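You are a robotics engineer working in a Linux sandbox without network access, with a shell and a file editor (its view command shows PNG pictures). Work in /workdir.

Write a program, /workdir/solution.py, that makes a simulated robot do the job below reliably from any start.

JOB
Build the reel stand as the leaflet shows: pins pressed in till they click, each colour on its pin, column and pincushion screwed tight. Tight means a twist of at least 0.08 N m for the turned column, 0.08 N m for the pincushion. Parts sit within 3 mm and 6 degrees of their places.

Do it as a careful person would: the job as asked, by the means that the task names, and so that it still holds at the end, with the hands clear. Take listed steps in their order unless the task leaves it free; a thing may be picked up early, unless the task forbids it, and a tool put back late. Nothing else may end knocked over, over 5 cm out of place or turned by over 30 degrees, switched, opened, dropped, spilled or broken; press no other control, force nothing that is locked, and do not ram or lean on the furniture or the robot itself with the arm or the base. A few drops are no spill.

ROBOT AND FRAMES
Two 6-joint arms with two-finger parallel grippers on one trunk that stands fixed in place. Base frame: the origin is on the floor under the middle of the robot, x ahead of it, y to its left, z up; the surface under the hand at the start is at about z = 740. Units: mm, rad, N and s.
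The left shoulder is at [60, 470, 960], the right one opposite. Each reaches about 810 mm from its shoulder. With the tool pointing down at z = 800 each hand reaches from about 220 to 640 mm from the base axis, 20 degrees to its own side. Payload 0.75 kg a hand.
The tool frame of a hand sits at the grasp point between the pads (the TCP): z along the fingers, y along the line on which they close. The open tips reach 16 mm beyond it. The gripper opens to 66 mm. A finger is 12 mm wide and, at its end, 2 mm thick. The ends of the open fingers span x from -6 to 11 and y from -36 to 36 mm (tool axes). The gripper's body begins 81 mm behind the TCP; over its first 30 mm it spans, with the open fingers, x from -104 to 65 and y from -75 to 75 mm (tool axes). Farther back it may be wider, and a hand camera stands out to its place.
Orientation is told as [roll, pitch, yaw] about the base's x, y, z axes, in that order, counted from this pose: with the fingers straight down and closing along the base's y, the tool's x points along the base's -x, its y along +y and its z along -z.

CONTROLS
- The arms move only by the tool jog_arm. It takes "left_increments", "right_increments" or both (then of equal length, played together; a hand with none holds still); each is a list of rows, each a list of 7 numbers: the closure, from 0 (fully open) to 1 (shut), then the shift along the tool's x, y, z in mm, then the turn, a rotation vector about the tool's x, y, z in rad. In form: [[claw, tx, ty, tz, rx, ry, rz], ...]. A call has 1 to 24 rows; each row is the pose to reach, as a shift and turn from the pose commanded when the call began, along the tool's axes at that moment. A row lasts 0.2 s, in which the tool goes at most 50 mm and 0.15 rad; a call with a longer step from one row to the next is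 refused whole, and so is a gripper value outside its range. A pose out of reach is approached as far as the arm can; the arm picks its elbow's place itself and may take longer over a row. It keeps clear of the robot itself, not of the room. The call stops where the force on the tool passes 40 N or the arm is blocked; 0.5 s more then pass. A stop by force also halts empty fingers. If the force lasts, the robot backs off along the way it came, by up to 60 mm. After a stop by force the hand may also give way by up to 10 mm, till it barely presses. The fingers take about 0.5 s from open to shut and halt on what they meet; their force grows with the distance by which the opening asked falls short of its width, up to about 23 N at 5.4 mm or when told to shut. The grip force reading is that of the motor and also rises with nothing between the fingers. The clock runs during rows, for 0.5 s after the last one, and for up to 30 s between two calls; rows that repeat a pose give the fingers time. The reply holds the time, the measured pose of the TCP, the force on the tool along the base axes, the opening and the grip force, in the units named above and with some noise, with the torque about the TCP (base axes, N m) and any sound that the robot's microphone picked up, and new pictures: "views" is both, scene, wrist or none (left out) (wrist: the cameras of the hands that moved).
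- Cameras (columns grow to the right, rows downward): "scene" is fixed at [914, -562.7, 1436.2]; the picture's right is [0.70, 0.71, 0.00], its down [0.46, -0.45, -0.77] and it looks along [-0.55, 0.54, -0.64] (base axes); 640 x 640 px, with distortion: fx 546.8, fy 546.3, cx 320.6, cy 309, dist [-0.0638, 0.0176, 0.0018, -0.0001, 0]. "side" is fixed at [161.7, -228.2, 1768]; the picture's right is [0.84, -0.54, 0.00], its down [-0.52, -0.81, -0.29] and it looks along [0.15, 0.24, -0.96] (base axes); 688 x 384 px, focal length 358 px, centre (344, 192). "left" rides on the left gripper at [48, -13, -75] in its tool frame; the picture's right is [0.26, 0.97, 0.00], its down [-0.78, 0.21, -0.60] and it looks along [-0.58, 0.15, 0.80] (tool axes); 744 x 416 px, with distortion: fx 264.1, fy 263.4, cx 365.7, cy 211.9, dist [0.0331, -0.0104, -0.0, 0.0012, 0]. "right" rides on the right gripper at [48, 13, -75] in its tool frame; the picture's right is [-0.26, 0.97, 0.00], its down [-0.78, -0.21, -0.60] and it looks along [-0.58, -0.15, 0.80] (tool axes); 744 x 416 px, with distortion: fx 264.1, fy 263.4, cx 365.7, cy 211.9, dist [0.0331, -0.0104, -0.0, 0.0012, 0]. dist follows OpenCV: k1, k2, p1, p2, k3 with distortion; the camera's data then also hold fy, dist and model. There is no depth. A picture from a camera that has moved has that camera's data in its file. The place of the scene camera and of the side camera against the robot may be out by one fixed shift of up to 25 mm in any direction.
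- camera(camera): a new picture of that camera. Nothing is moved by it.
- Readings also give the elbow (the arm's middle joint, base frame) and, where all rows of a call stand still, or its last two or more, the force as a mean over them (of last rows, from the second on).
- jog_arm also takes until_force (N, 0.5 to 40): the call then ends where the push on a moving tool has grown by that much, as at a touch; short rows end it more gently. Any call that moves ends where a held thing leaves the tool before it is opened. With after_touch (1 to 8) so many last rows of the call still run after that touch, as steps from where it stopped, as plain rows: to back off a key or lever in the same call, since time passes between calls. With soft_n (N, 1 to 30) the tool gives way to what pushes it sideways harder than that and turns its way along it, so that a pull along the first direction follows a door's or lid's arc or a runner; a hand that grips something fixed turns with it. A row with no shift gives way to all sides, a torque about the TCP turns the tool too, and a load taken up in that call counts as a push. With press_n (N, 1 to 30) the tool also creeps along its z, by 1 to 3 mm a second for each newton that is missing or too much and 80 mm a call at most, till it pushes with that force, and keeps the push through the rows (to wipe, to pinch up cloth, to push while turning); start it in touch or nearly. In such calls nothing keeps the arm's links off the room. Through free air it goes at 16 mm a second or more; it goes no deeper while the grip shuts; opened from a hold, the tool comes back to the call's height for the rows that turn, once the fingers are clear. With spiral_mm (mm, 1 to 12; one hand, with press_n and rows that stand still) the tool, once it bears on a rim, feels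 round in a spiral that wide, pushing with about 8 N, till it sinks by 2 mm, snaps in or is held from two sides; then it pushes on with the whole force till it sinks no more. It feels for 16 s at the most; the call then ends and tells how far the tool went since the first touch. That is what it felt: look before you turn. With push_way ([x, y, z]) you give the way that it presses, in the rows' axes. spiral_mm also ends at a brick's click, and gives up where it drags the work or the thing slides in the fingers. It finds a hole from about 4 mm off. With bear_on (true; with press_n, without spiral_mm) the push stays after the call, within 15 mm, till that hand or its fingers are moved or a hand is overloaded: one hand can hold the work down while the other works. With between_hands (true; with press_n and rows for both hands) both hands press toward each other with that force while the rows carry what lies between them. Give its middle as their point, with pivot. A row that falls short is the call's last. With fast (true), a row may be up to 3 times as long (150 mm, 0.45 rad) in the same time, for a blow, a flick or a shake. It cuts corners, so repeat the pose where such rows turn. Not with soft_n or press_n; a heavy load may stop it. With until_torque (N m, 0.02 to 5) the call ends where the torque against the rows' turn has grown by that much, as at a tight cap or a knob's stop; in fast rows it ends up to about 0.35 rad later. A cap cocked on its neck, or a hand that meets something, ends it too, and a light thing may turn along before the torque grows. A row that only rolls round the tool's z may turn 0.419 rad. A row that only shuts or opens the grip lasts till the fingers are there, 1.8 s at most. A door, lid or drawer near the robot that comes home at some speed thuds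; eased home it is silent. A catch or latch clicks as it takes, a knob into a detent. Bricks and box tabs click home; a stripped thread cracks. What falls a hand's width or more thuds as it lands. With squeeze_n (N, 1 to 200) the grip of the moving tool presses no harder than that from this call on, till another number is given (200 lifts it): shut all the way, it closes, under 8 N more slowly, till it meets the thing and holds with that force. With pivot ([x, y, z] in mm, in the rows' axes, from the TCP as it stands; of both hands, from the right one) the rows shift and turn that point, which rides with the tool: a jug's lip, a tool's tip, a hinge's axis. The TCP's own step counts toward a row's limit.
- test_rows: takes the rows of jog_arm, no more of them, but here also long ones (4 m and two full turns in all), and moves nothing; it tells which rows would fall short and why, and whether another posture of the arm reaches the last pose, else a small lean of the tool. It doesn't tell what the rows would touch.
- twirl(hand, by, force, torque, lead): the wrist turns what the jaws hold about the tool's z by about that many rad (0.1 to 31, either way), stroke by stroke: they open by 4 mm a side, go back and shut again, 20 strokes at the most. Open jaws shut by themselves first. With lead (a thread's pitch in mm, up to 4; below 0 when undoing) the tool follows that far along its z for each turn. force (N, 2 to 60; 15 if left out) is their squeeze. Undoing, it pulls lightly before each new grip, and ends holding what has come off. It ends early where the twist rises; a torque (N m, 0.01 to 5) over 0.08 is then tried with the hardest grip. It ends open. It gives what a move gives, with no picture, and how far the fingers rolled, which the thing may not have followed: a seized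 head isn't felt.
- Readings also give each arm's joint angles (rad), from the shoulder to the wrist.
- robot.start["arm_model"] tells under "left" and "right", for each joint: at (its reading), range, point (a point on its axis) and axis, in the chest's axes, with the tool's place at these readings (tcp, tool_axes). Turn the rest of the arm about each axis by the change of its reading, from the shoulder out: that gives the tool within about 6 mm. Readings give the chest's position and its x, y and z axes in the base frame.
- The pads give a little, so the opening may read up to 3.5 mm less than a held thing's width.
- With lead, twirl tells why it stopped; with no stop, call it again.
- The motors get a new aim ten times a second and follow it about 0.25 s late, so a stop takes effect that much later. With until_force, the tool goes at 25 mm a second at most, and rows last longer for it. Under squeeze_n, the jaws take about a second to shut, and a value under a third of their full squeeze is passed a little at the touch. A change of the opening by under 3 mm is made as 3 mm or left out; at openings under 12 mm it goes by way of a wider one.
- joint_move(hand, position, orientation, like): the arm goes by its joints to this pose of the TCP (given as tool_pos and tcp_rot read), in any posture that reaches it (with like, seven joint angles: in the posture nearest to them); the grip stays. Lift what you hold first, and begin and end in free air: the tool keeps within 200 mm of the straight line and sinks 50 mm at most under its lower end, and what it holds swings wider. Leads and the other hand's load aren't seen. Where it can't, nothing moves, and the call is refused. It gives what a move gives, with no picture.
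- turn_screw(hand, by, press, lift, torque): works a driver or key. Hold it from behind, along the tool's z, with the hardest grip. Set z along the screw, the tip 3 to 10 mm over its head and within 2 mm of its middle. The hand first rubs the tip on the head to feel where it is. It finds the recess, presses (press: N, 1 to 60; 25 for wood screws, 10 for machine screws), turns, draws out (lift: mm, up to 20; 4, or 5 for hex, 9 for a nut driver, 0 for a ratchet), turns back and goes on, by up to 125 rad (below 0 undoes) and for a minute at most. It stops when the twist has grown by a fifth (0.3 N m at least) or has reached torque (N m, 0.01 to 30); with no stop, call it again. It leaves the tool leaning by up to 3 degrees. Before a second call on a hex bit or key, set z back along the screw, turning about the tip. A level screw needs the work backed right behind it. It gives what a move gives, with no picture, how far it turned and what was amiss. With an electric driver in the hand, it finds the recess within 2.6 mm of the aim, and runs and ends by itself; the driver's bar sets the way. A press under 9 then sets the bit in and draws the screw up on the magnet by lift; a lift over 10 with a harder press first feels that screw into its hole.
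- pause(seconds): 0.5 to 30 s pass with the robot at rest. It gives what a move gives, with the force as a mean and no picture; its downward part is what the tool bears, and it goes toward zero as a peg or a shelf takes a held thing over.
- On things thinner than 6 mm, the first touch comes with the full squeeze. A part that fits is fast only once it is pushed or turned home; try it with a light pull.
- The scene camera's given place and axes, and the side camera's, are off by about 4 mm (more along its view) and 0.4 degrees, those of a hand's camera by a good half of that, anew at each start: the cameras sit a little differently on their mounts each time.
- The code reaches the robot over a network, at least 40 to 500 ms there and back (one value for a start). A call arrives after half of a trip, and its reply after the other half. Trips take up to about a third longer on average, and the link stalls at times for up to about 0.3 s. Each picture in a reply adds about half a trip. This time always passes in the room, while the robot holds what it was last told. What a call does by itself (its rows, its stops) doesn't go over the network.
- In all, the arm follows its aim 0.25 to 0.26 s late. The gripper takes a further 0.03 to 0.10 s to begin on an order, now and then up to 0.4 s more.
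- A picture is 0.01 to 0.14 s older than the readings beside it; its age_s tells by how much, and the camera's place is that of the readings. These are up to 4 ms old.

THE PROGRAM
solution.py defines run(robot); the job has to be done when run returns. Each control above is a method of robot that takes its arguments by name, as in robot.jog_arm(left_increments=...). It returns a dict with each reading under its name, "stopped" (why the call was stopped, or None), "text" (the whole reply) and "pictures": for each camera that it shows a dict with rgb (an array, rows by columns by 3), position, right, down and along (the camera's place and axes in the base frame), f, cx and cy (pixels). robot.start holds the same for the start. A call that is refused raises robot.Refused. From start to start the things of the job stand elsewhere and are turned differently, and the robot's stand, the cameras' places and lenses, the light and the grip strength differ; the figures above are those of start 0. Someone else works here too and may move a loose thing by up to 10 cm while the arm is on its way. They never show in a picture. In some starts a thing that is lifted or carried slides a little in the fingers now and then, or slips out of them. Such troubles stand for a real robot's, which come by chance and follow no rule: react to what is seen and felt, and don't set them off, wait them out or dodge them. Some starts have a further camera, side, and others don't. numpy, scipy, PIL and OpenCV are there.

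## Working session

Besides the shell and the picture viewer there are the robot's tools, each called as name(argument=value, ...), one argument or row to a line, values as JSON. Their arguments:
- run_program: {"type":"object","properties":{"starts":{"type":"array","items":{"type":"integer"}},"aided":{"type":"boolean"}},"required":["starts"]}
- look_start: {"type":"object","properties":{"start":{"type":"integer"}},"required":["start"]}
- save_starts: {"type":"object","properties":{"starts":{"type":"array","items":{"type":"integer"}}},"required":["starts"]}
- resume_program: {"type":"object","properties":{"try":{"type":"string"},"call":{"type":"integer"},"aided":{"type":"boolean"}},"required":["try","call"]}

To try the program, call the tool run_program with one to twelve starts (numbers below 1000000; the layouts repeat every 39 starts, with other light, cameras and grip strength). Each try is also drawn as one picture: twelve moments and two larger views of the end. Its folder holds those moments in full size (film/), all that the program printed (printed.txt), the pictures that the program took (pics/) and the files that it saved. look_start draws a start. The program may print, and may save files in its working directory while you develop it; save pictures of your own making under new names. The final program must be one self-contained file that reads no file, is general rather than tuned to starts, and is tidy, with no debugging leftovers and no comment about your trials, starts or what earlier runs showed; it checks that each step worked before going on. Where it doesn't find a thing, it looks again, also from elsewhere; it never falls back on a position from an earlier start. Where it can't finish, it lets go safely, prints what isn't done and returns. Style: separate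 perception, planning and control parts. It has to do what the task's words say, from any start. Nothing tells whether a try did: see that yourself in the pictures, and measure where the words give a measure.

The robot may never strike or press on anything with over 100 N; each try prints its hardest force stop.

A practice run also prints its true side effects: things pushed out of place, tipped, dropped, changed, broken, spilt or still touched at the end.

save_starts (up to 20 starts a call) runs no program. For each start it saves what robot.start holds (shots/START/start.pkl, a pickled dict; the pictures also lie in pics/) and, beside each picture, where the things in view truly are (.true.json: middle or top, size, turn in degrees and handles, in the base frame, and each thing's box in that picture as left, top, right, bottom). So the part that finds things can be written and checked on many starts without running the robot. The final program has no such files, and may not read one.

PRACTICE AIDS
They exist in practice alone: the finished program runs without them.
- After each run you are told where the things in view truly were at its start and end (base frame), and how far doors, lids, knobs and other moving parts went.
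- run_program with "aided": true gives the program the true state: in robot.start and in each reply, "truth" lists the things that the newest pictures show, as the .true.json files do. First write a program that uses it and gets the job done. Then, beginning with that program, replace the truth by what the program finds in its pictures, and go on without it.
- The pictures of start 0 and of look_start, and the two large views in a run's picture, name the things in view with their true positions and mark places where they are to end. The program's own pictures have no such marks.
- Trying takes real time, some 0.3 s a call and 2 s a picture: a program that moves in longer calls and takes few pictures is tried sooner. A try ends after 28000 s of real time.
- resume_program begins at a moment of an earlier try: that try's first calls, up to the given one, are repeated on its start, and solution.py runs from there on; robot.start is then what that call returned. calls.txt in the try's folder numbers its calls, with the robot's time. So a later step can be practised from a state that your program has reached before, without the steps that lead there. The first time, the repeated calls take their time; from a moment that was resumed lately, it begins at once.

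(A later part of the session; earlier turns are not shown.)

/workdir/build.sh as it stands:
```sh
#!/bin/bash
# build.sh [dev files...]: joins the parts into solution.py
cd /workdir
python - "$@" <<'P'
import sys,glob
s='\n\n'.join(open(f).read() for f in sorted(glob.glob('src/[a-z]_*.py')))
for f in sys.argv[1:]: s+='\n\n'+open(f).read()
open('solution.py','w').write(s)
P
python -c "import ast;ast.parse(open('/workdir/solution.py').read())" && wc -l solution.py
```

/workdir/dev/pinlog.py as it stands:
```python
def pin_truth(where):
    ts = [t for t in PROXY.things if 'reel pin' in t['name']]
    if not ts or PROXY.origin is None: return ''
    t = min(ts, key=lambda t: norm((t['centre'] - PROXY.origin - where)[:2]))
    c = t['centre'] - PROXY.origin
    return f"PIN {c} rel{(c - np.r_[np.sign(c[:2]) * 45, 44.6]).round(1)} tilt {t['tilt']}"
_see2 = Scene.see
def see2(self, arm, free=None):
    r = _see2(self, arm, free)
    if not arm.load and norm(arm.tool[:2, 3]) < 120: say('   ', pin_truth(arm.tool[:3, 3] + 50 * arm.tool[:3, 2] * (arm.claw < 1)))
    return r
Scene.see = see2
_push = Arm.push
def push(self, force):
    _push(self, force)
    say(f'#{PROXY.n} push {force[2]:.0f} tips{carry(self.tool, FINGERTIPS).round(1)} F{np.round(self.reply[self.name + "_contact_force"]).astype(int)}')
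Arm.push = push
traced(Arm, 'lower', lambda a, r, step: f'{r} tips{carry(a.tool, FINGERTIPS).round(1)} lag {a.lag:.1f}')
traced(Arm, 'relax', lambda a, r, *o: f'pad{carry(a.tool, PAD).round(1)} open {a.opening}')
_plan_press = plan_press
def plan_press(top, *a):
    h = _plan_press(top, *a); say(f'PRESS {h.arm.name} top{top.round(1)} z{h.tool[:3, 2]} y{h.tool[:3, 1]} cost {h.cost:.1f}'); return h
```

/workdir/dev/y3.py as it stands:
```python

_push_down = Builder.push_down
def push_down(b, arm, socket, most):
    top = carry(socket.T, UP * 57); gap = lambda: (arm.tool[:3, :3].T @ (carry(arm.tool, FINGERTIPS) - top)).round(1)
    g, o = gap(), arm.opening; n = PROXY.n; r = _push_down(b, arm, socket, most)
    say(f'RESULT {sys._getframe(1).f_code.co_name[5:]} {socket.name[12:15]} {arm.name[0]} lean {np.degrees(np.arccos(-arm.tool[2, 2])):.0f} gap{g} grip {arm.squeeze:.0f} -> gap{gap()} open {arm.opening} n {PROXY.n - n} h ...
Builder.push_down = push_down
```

```bash
cd /workdir && cat dev/mock.py; diff -r src dev/src_039
```

```text
"""Offline mock robot: python dev/mock.py LAYOUT [events]; events like slip:pin1 move:column pop skip:a:b"""
import os,sys
os.environ['OMP_NUM_THREADS']=os.environ['OPENBLAS_NUM_THREADS']='1'
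import glob,json,pickle
S=int(sys.argv[1]); EV=sys.argv[2:]
os.makedirs(f'/tmp/mock/m_start{S}',exist_ok=True); os.chdir(f'/tmp/mock/m_start{S}'); os.system('rm -rf *')
for _f in sorted(glob.glob('/workdir/src/[a-z]_*.py'))+['/workdir/dev/hook.py']: exec(compile(open(_f).read(),_f,'exec'))
TIME_CAP=1e9
class Robot:
    class Refused(Exception): pass
    def __init__(s):
        st=pickle.load(open(f'/workdir/shots/{S%39}/start.pkl','rb')); th={}
        for f in glob.glob(f'/workdir/shots/{S%39}/pics/*.true.json'):
            for t in json.load(open(f))['things']: th[(t['name'],tuple(t['centre']))]=t
        th=list(th.values()); b=[t for t in th if 'board' in t['name']][0]; s.b=b['centre']; s.O=np.array([b['centre'][0]+45,b['centre'][1],746.])
        s.sc=Scene(); s.sc.easel.T=shift(220,0,0); s.st=st; s.t=0; s.heard=None; s.latched=set(); s.thread={}; s.twist=0; s.ev=list(EV)
        for p in s.sc.parts:
            t=[t for t in th if true_name(p) in t['name']][0]; th.remove(t); c=t['centre']-s.O
            R=rot(UP*np.radians(t['yaw']+90))@(rot((0,np.pi/2,0)) if t['tilt']>45 else EYE)
            p.T=pose(R,c-R@UP*p.height/2)
            if t['tilt']<45: p.T[2,3]=0 if p.T[2,3]>-3 else -6
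        s.A={}
        for h,side in (('left',-1),('right',1)):
            sh=pose(np.transpose(st['chest axes']),st['chest position'])@shift(*st['arm_model'][h]['point'][1])
            q=np.delete(st[h+'_joint angles'],2)*(side,1,1,side,1,side)
            s.A[h]=dict(sh=shift(*-s.O)@sh,q=q,aim=q,way=np.zeros(6),side=side,open=66.,load=None,pressed=0)
        s.start={**st,**s.reply(['left','right','scene'])}
    def tool(s,a): return a['sh']@forward(a['q'])[0]
    def shot(s,name):
        d={k:v for k,v in s.st['pictures'][name].items() if k not in('dist','fy')}; bodies=s.sc.known()
        if name!='scene':
            a=s.A[name]; T=shift(*s.O)@s.tool(a)@camera_mount(a['side']); bodies.append(make_fingers(a['open']+(1.2 if a['load'] else 0),s.tool(a)))
            d.update(right=T[:3,0],down=T[:3,1],along=T[:3,2],position=T[:3,3])
        P=Picture(d); P.T=shift(*-s.O)@P.T; uv=P.grid(1).astype(float)
        c=P.render(bodies,uv[::2,::2]+.5)[2].astype(np.float32); c=cv2.resize(c,tuple(P.size),interpolation=cv2.INTER_LINEAR)
        m=np.abs(cv2.Laplacian(c,-1)).max(2)>6; c[m]=P.render(bodies,uv[m])[2]
        d['rgb']=np.clip(cv2.GaussianBlur(c,(0,0),.8),0,255).astype(np.uint8); return d
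    def reply(s,views=(),stopped=None):
        r=dict(text='',time=s.t,stopped=stopped,heard=s.heard,pictures={v:s.shot(v) for v in views}); s.heard=None
        for h,a in s.A.items():
            T=shift(*s.O)@s.tool(a); sd=a['side']
            r.update({h+'_tool_pos':T[:3,3],h+'_tcp_rot':Rotation.from_matrix(T[:3,:3]@DOWN).as_euler('xyz'),h+'_opening':round(a['open'],1),h+'_contact_force':np.zeros(3),
                      h+'_ft_torque':[0,0,s.twist],h+'_joint angles':np.insert(a['q']*(sd,1,1,sd,1,sd),2,0)})
        r['truth']=[dict(name=true_name(p),centre=p.middle+s.O,tilt=round(np.degrees(np.arccos(np.clip(p.T[2,2],-1,1)))),yaw=np.degrees(np.arctan2(p.T[1,0],p.T[0,0]))-90) for p in s.sc.parts]+[dict(name='board',centre=s.b,yaw=-90,tilt=0)]
        return r
    def seats(s,p):
        if p.slim: return [(np.array(at,float),0,12) for at in HOLDERS]+[(socket_at(c),PIN_SEAT+(0 if p in s.latched else 1.5),24.7) for c in LARGE_REELS.values()]
        sc=s.sc
        if p is sc.column: return [(np.zeros(2),COLUMN_SEAT+s.thread.get(p,4),27.8)]
        if p is sc.tier: return [(np.zeros(2),TIER_SEAT,139.2)]
        if p is sc.cushion: return [(np.zeros(2),TIER_SEAT+HUB_TOP+s.thread.get(p,4),139.2)]
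        if p.radius>15: return [(socket_at(c),24.7,73.1) for c in LARGE_REELS.values()]
        return [(carry(sc.tier.T,[*peg_at(c),0])[:2],sc.tier.T[2,3]+4.7,sc.tier.T[2,3]+(17.1 if p.shiny else 25.3)) for c in LARGE_REELS.values()]
    def support(s,p):
        sk=carry(p.T,p.skin); low=sk[:,2].min(); foot=(p.T if p.T[2,2]>0 else p.flipped(p.T))[:3,3]
        for at,seat,top in s.seats(p):
            d=norm(foot[:2]-at)
            if abs(p.T[2,2])>.9 and d<7: return (foot[2],seat,at) if d<1.3 or getattr(p,'inside',0) else (foot[2],top,None)
        return low,float(floor_at(p.middle)),None
    def drop(s,p):
        low,z,at=s.support(p); p.inside=0
        if abs(p.T[2,2])>.9:
            if p.T[2,2]<0 and p.two_way: p.T=p.flipped(p.T)
            p.T=aligned(p.T,UP*np.sign(p.T[2,2])); p.T[2,3]=z+(p.T[2,2]<0)*p.height
            if at is not None: p.T[:2,3]=at
        else: p.T=shift(z=z-low)@p.T
    def event(s,name):
        if name in s.ev: s.ev.remove(name); say('EVENT',name); return True
    def step(s,h,aim,claw):
        a=s.A[h]; d=aim-a['aim']; a['way']=np.where(np.abs(d)>1e-6,np.sign(d),a['way']); a['aim']=aim; reach=norm(forward(aim)[0][:2,3])/1000
        before=s.tool(a); free=aim+[0,.042*reach,.006,0,.002,0]; fr=np.array([.004,.024*reach,.004,.001,.002,.003])
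        a['free']=np.clip(a.get('free',free),free-fr,free+fr); a['q']=a['free']; T=s.tool(a); p=a['load']; pen=0; s.twist=0
        if p in s.thread:
            turn=-twist_between(before,T)[5]/2/np.pi; s.thread[p]=max(s.thread[p]-turn,0); s.twist=.3*(s.thread[p]==0); p.inside=1; s.drop(p)
        elif p:
            old=p.T; p.T=T@a['held']; low,z,at=s.support(p); pen=z-low
            p.inside=at is not None and low<[t for q,_,t in s.seats(p) if np.allclose(q,at)][0]
            if pen>0 and at is not None and p in (s.sc.column,s.sc.cushion): s.thread[p]=4.
            if p.inside and p.radius>15 and p.two_way and s.event('pop'): s.heard='pop'; s.latched={q for q in s.latched if norm(q.T[:2,3]-at)>5}
            if low>50 and not p.inside and s.event('slip:'+p.name.replace(' ','')):
                R=rot(UP*.6)@rot((0,np.pi/2,0)) if p.can_lie else EYE; p.T=pose(R,[-110,-100*a['side'],30]); s.drop(p); a['load']=None; a['open']=0; return 'the held thing left the tool'
        elif claw==1 and a['open']==0:
            tip=carry(T,FINGERTIPS)
            for q in s.sc.pins:
                top=carry(q.T,UP*57)
                if norm((tip-top)[:2])<12 and tip[2]<top[2]:
                    pen=top[2]-tip[2]
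                    if pen>6 and q not in s.latched: s.latched.add(q); s.heard='snap'; s.drop(q)
        if pen>0:
            a['q']=inverse(inv(a['sh'])@shift(z=pen)@T); T=s.tool(a)
            if p: p.T=T@a['held']
        want=66*(1-claw)
        if p and want>a['open']+1: a['load']=None; s.drop(p)
        if not a['load']:
            for q in s.sc.parts if want<a['open'] else []:
                loc=inv(T)@q.T; g=carry(loc,UP*q.grip_height); g2=carry(loc,UP*(q.height-q.grip_height))
                if min(norm(g-PAD),norm(g2-PAD) if q.two_way else 99)<9 and want<q.grip_width<a['open']+1:
                    a['load'],a['held']=q,shift(y=-g[1])@loc; want=q.grip_width-1.2; q.inside=s.support(q)[2] is not None
            a['open']=want
    def jog_arm(s,views='none',squeeze_n=None,**k):
        (key,rows),=k.items(); h=key.split('_')[0]; a=s.A[h]; T0=forward(a['aim'])[0]; last=np.zeros(6); stopped=None
        assert len(rows)<=24
        for r in rows:
            r=np.array(r); T=T0@pose(rot(r[4:]),r[1:4]); tw=twist_between(forward(a['aim'])[0],T)
            if norm(tw[:3])>50 or norm(tw[3:])>.15 or not 0<=r[0]<=1 or not np.isfinite(r).all(): raise s.Refused('step too long')
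            aim=inverse(T); s.t+=.2
            if not np.isfinite(aim).all(): stopped='out of reach'
            else: stopped=s.step(h,aim,r[0])
            if stopped: a['aim']=a['q']; break
        for p in s.sc.parts:
            if 50<norm(p.middle-s.tool(a)[:3,3])<110 and a['open']<66 and abs(a['open']-opening_for(p))<.2 and not a['load'] and s.event('move:'+p.name.replace(' ','')): p.T=shift(-40 if p.T[0,3]>-60 else 50,-60*np.sign(p.T[1,3]),0)@p.T; s.drop(p)
        s.t+=1; return s.reply([h] if views=='wrist' else [],stopped)
    def joint_move(s,hand,position,orientation):
        a=s.A[hand]; s.step(hand,inverse(inv(a['sh'])@pose(Rotation.from_euler('xyz',orientation).as_matrix()@DOWN,position-s.O)),1. if a['load'] else 1-a['open']/66); return s.reply()
    def camera(s,camera): return dict(pictures={camera:s.shot(camera)})
R=Robot()
def experiment(robot):
    b=Builder(robot); names=list(b.steps())
    for e in EV:
        if e.startswith('skip:'): i,j=map(int,e.split(':')[1:]); b.done|=set(names[i:j])
    b.build(); print('UNDONE',b.undone(),'events left',R.ev)
run(R)
builtins.print({p.name:p.T[:3,3].round().tolist() for p in R.sc.parts})
diff -r src/d_planning.py dev/src_039/d_planning.py
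20,21c20
<     has entered by so many mm. The hand lines it up hover mm over the entry and takes it in by depth, and
<     it is in from the height inside on."""
---
>     has entered by so many mm. The hand takes it in by depth, and it is in from the height inside on."""
23,24c22,23
<     def __init__(self, holder, local, entry=0., capture=3., screwed=False, slides=0., hover=3., name=None):
<         self.holder, self.local, self.entry, self.capture, self.hover = holder, local, entry, capture, hover
---
>     def __init__(self, holder, local, entry=0., capture=3., screwed=False, slides=0., name=None):
>         self.holder, self.local, self.entry, self.capture = holder, local, entry, capture
243,244c242,243
<     for least, hold in itertools.product((4, -3), sorted(options, key=lambda hold: hold.cost)):
<         if clearance([shift(z=-6) @ hold.tool], opening, points)[0] > least:
---
>     for hold in sorted(options, key=lambda hold: hold.cost):
>         if clearance([shift(z=-6) @ hold.tool], opening, points)[0] > 4:
diff -r src/f_job.py dev/src_039/f_job.py
38c38
<             self.goals[scene.reels[colour]] = Place(base, seat, pin_top - BOSS_TOP, 1.5, slides=3.2, hover=7.)
---
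>             self.goals[scene.reels[colour]] = Place(base, seat, pin_top - BOSS_TOP, 1.5, slides=3.2)
296c296
<             hold.arm.approach(self.tool_over(hold, place, offset + place.hover * UP), 13 * UP, look=k == 0)
---
>             hold.arm.approach(self.tool_over(hold, place, offset + 3 * UP), 13 * UP, look=k == 0)
443,446d442
<     @property
<     def retrying(self):
<         return any(arm.troubled for arm in self.arms)
< 
473c469
<         if not covers and self.retrying:
---
>         if not covers and any(arm.troubled for arm in self.arms):
498,499c494,495
<         """Presses a pin down with the fingertips; tells whether it bore the whole push without a click. They
<         are parted a little and lean only sideways, so that the pin's top lodges between them."""
---
>         """Presses a pin down with the fingertips; tells whether they stayed on it. They are parted a
>         little and lean only sideways, so that the pin's top lodges between them instead of skidding off."""
513c509
<         bore_it = gap()[2] > -4 and self.push_down(arm, socket, 30) and socket.name not in self.done
---
>         bore_it = gap()[2] > -4 and self.push_down(arm, socket, 30)
530c526
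<         if socket.name not in self.done and not (covers and firm and self.retrying):
---
>         if socket.name not in self.done and not (covers and firm):
```

```bash
cd /workdir && cat src/e_control.py
```

```text
# ====================================================================================== CONTROL

STIFFNESS = 1000 * np.array([60, 250, 200, 45, 75, 7])      # of the joints, N mm to the radian
ROWS_A_CALL, SHIFT_A_ROW, TURN_A_ROW = 24, 28., .11
STILL = np.zeros(6)


def eased(count):
    """Shares of a way, row by row, that begin and end gently."""
    steps = np.minimum(np.minimum(np.arange(count) / 2 + .4, (np.arange(count)[::-1] + .6) ** 1.5 / 5), 1)
    return np.cumsum(steps) / steps.sum()


def rows_between(a, b):
    """How many rows it takes from one pose to the other at full pace."""
    twist = twist_between(a, b)
    return max(norm(twist[:3]) / SHIFT_A_ROW, norm(twist[3:]) / TURN_A_ROW)


class Arm:
    """Moves one arm so that its soft joints come to rest where they are wanted.

    q is the posture as read, wanted the one last asked for, and aim what the motors are told for it.
    troubled lists the postures in which the present step has gone wrong. The listener is told of each
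    catch that is heard, and where the pads then are.
    """

    def __init__(self, robot, name, board, listener):
        self.robot, self.name, self.side, start = robot, name, 1 if name == 'right' else -1, robot.start
        chest = pose(np.transpose(start['chest axes']), start['chest position'])
        self.shoulder = chest @ shift(*start['arm_model'][name]['point'][1])
        self.calibration = Calibration(inv(board) @ self.shoulder, self.side)
        self.parked = inverse(pose(DOWN, (260, 40 * self.side, 40)))
        self.claw, self.load, self.in_hand, self.troubled = 0., None, None, []
        self.trim, self.arrivals, self.listener = np.zeros(6), 0, listener
        self._read(start)
        self.aim = self.wanted = self.q

    def _read(self, reply):
        R = Rotation.from_euler('xyz', reply[self.name + '_tcp_rot']).as_matrix() @ DOWN
        self.reply, self.opening = reply, reply[self.name + '_opening']
        rough = np.delete(reply[self.name + '_joint angles'], 2) * (self.side, 1, 1, self.side, 1, self.side)
        fine = inverse(inv(self.shoulder) @ pose(R, reply[self.name + '_tool_pos']))
        self.q = fine if np.abs(fine - rough).max() < .02 else rough
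        for sound in re.findall('snap|click|pop', str(reply.get('heard'))):
            self.listener(sound, carry(self.tool, PAD))

    @property
    def tool(self):
        return self.calibration.tool(self.q)

    @property
    def wanted_tool(self):
        return self.calibration.tool(self.wanted)

    @property
    def lag(self):
        """How far the pads are above where they are wanted."""
        return (self.tool - self.wanted_tool)[2] @ np.r_[PAD, 1]

    @property
    def squeeze(self):
        return self.reply[self.name + '_grasp_force']

    @property
    def twist(self):
        """The torque, in N m, that resists a clockwise turn about the vertical."""
        return self.reply[self.name + '_ft_torque'][2]

    def call(self, control, **arguments):
        try:
            self._read(getattr(self.robot, control)(**arguments))
        except self.robot.Refused as refusal:
            raise Trouble(f'the {self.name} arm refused: {refusal}')

    def aim_for(self, q, way=STILL):
        """The aim that brings each joint to rest at q after moving up (1), down (-1) or not at all (0)."""
        reach = norm(forward(q)[0][:2, 3]) / 1000
        sag, friction = [0, .042 * reach, .006, 0, .002, 0], [.004, .024 * reach, .004, .001, .002, .003]
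        return q - sag + way * friction + self.trim

    def set_posture(self, q):
        """Goes to q by the robot's own planning, which also tells what pose is commanded."""
        T = self.shoulder @ forward(self.aim_for(q))[0]
        self.call('joint_move', hand=self.name, position=T[:3, 3].tolist(),
                  orientation=Rotation.from_matrix(T[:3, :3] @ DOWN).as_euler('xyz').tolist())
        self.wanted, self.aim = q, self.aim_for(q)

    def send(self, aims, claws=None, look=False, **options):
        """Plays the joint aims, a row each, or more where one is too far from the last."""
        rows, before = [], self.aim
        for aim, claw in zip(aims, [self.claw] * len(aims) if claws is None else claws):
            count = int(rows_between(forward(before)[0], forward(aim)[0]) / 1.3) + 1
            rows += [(claw, between) for between in np.linspace(before, aim, count + 1)[1:]]
            before = aim
        while rows:
            now, rows = rows[:ROWS_A_CALL], rows[ROWS_A_CALL:]
            steps = [(claw, inv(forward(self.aim)[0]) @ forward(aim)[0]) for claw, aim in now]
            steps = [np.r_[claw, T[:3, 3], rotvec(T[:3, :3])].tolist() for claw, T in steps]
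            self.call('jog_arm', **{self.name + '_increments': steps}, views='wrist' if look and not rows else 'none',
                      **options)
            self.claw, self.aim = now[-1]
            if self.reply['stopped'] or 'out of reach' in self.reply['text']:
                self.aim = self.wanted = self.q
                raise Trouble(f'the {self.name} arm was stopped: {self.reply["stopped"] or "out of reach"}')

    def follow(self, path, look=False):
        """Moves through the postures of path, taking up each joint's play before it turns back."""
        path = np.vstack([self.wanted, path])
        ways = np.sign(np.diff(path, axis=0)) * (np.abs(np.diff(path, axis=0)) > 1e-5)
        ways[:, np.ptp(path, axis=0) < 1e-3] = 0
        self.wanted = path[-1]
        self.send([self.aim_for(q, way) for q, way in zip(path, [ways[0], *ways])], look=look)

    def travel(self, corners, look=False):
        """Moves briskly through the given postures."""
        self.trim, self.arrivals, self.wanted = np.zeros(6), 0, self.q
        corners = [self.q, *corners]
        dense = np.vstack([np.linspace(p, q, 12) for p, q in zip(corners, corners[1:])])
        poses = [forward(q)[0] for q in dense]
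        rows = np.r_[0, np.cumsum([rows_between(a, b) + 1e-9 for a, b in zip(poses, poses[1:])])]
        at = eased(int(rows[-1]) + 4) * rows[-1]
        self.follow(np.transpose([np.interp(at, rows, joint) for joint in dense.T]), look)

    def line(self, tool, pace):
        """Postures on the straight line to this tool pose, about pace mm apart."""
        start = self.wanted_tool
        twist = twist_between(start, tool)
        count = int(max(norm(twist[:3]) / pace, norm(twist[3:]) / .06)) + 3
        return self.checked(self.calibration.joints(np.array([nudge(start, share * twist) for share in eased(count)])))

    def around(self, axis, tool, angles, heights):
        """Postures that carry this tool pose round the vertical through the point axis."""
        path = self.calibration.joints(np.array([shift(*axis + UP * z) @ spin(angle) @ shift(*-axis) @ tool
                                                 for angle, z in zip(angles, heights)]))
        return self.checked(path)

    def checked(self, path):
        if not np.isfinite(path).all() or np.abs(np.diff(np.vstack([self.wanted, path]), axis=0)).max() > .6:
            raise Trouble(f'the {self.name} arm cannot reach there')
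        return path

    def glide(self, tool, look=False, pace=10.):
        self.follow(self.line(tool, pace), look)

    def lower(self, step, expected=False):
        """Goes down by step; tells whether the hand then bears on something, which takes less to tell
        where a touch is expected."""
        lag = self.lag
        self.glide(shift(z=-step) @ self.wanted_tool, pace=2.5)
        return self.lag > 5.5 or self.lag - lag > 2 and (expected or self.lag > 2.6)

    def approach(self, tool, back, look=False):
        """Comes slowly to a tool pose in free air, from that pose shifted by back. Every joint arrives
        from the same side each time, so what it misses by is made up for from then on."""
        end, lead_in = self.calibration.joints(tool), self.line(shift(*back) @ tool, 14)
        way = lead_in[-1] - end
        way = np.where(np.abs(way) < .006, .006, way)
        self.follow(np.vstack([lead_in[:-2], end + np.outer((1, .6, .3, .12, 0), way)]), look)
        self.arrivals += 1
        self.trim = self.trim - np.clip(self.q - end, -.015, .015) * max(1 / (self.arrivals + .3), .3)

    def hold(self, opening=None, look=False, **options):
        """Stays where it is while the fingers go to this opening."""
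        claw = self.claw if opening is None else 1 - opening / FULL_OPENING
        self.send([self.aim] * 2, [claw, claw], look, **options)

    def aims_to_push(self, forces):
        """The aims at which the pads push with these forces from the wanted posture."""
        jacobian = self.calibration.jacobian(self.wanted, carry(self.wanted_tool, PAD))[:3]
        return self.aim_for(self.wanted) + forces @ jacobian / STIFFNESS

    def push(self, force):
        aim = self.aims_to_push(force)
        self.send([(self.aim + aim) / 2, aim, aim, aim])

    def rub(self, down, ahead, across):
        """Pushes down, and meanwhile twice round to all sides, with these forces."""
        closing, rows = unit(self.tool[:3, 1] * (1, 1, 0)), np.arange(1, 17)[:, None]
        circle = ahead * np.cos(rows * np.pi / 4) * np.cross(closing, UP) + across * np.sin(rows * np.pi / 4) * closing
        self.send(self.aims_to_push(np.minimum(np.minimum(rows, 16 - rows) / 2, 1) * circle - down * UP))

    def relax(self, opening=None):
        """Stops pushing on what the hand touches, then takes the fingers to this opening."""
        self.wanted = self.q
        aim, claw = self.aim_for(self.q), self.claw if opening is None else 1 - opening / FULL_OPENING
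        self.send([aim] * 4, [self.claw] * 2 + [claw] * 2)

    def retreat(self, way):
        """Backs out along the way, as far as the arm reaches, and makes sure of what is commanded."""
        self.wanted = self.q
        for share in (1, .6, .3):
            if np.isfinite(self.calibration.joints(shift(*share * way) @ self.tool)).all():
                self.glide(shift(*share * way) @ self.tool, pace=8)
                break
        self.set_posture(self.wanted)
```

```bash
cd /workdir && sed -i "s/elif claw==1 and a\['open'\]==0:/elif claw>.95 and a['open']<3:/" dev/mock.py && (python dev/mock.py 3 pop > /tmp/mock3.txt 2>&1; tail -5 /tmp/mock3.txt) && ./build.sh dev/hook.py dev/pinlog.py dev/y3.py && rm -rf dev/src_042 && cp -r src dev/src_042
```

```text
UNDONE [] events left []
{'pin 1': [-45.0, -45.0, 16.0], 'pin 2': [-45.0, 45.0, 16.0], 'pin 3': [45.0, -45.0, 16.0], 'pin 4': [45.0, 45.0, 16.0], 'upper tier': [0.0, 0.0, 92.0], 'pincushion': [0.0, 0.0, 130.0], 'column': [0.0, 0.0, 16.0], 'red reel': [-45.0, 45.0, 25.0], 'yellow reel': [-45.0, -45.0, 25.0], 'green reel': [45.0, 45.0, 25.0], 'blue reel': [45.0, -45.0, 25.0], 'pink reel': [-26.0, 26.0, 97.0], 'purple reel': [-26.0, -26.0, 97.0], 'orange reel': [26.0, -26.0, 97.0], 'thimble': [26.0, 26.0, 97.0]}
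2606 solution.py
```

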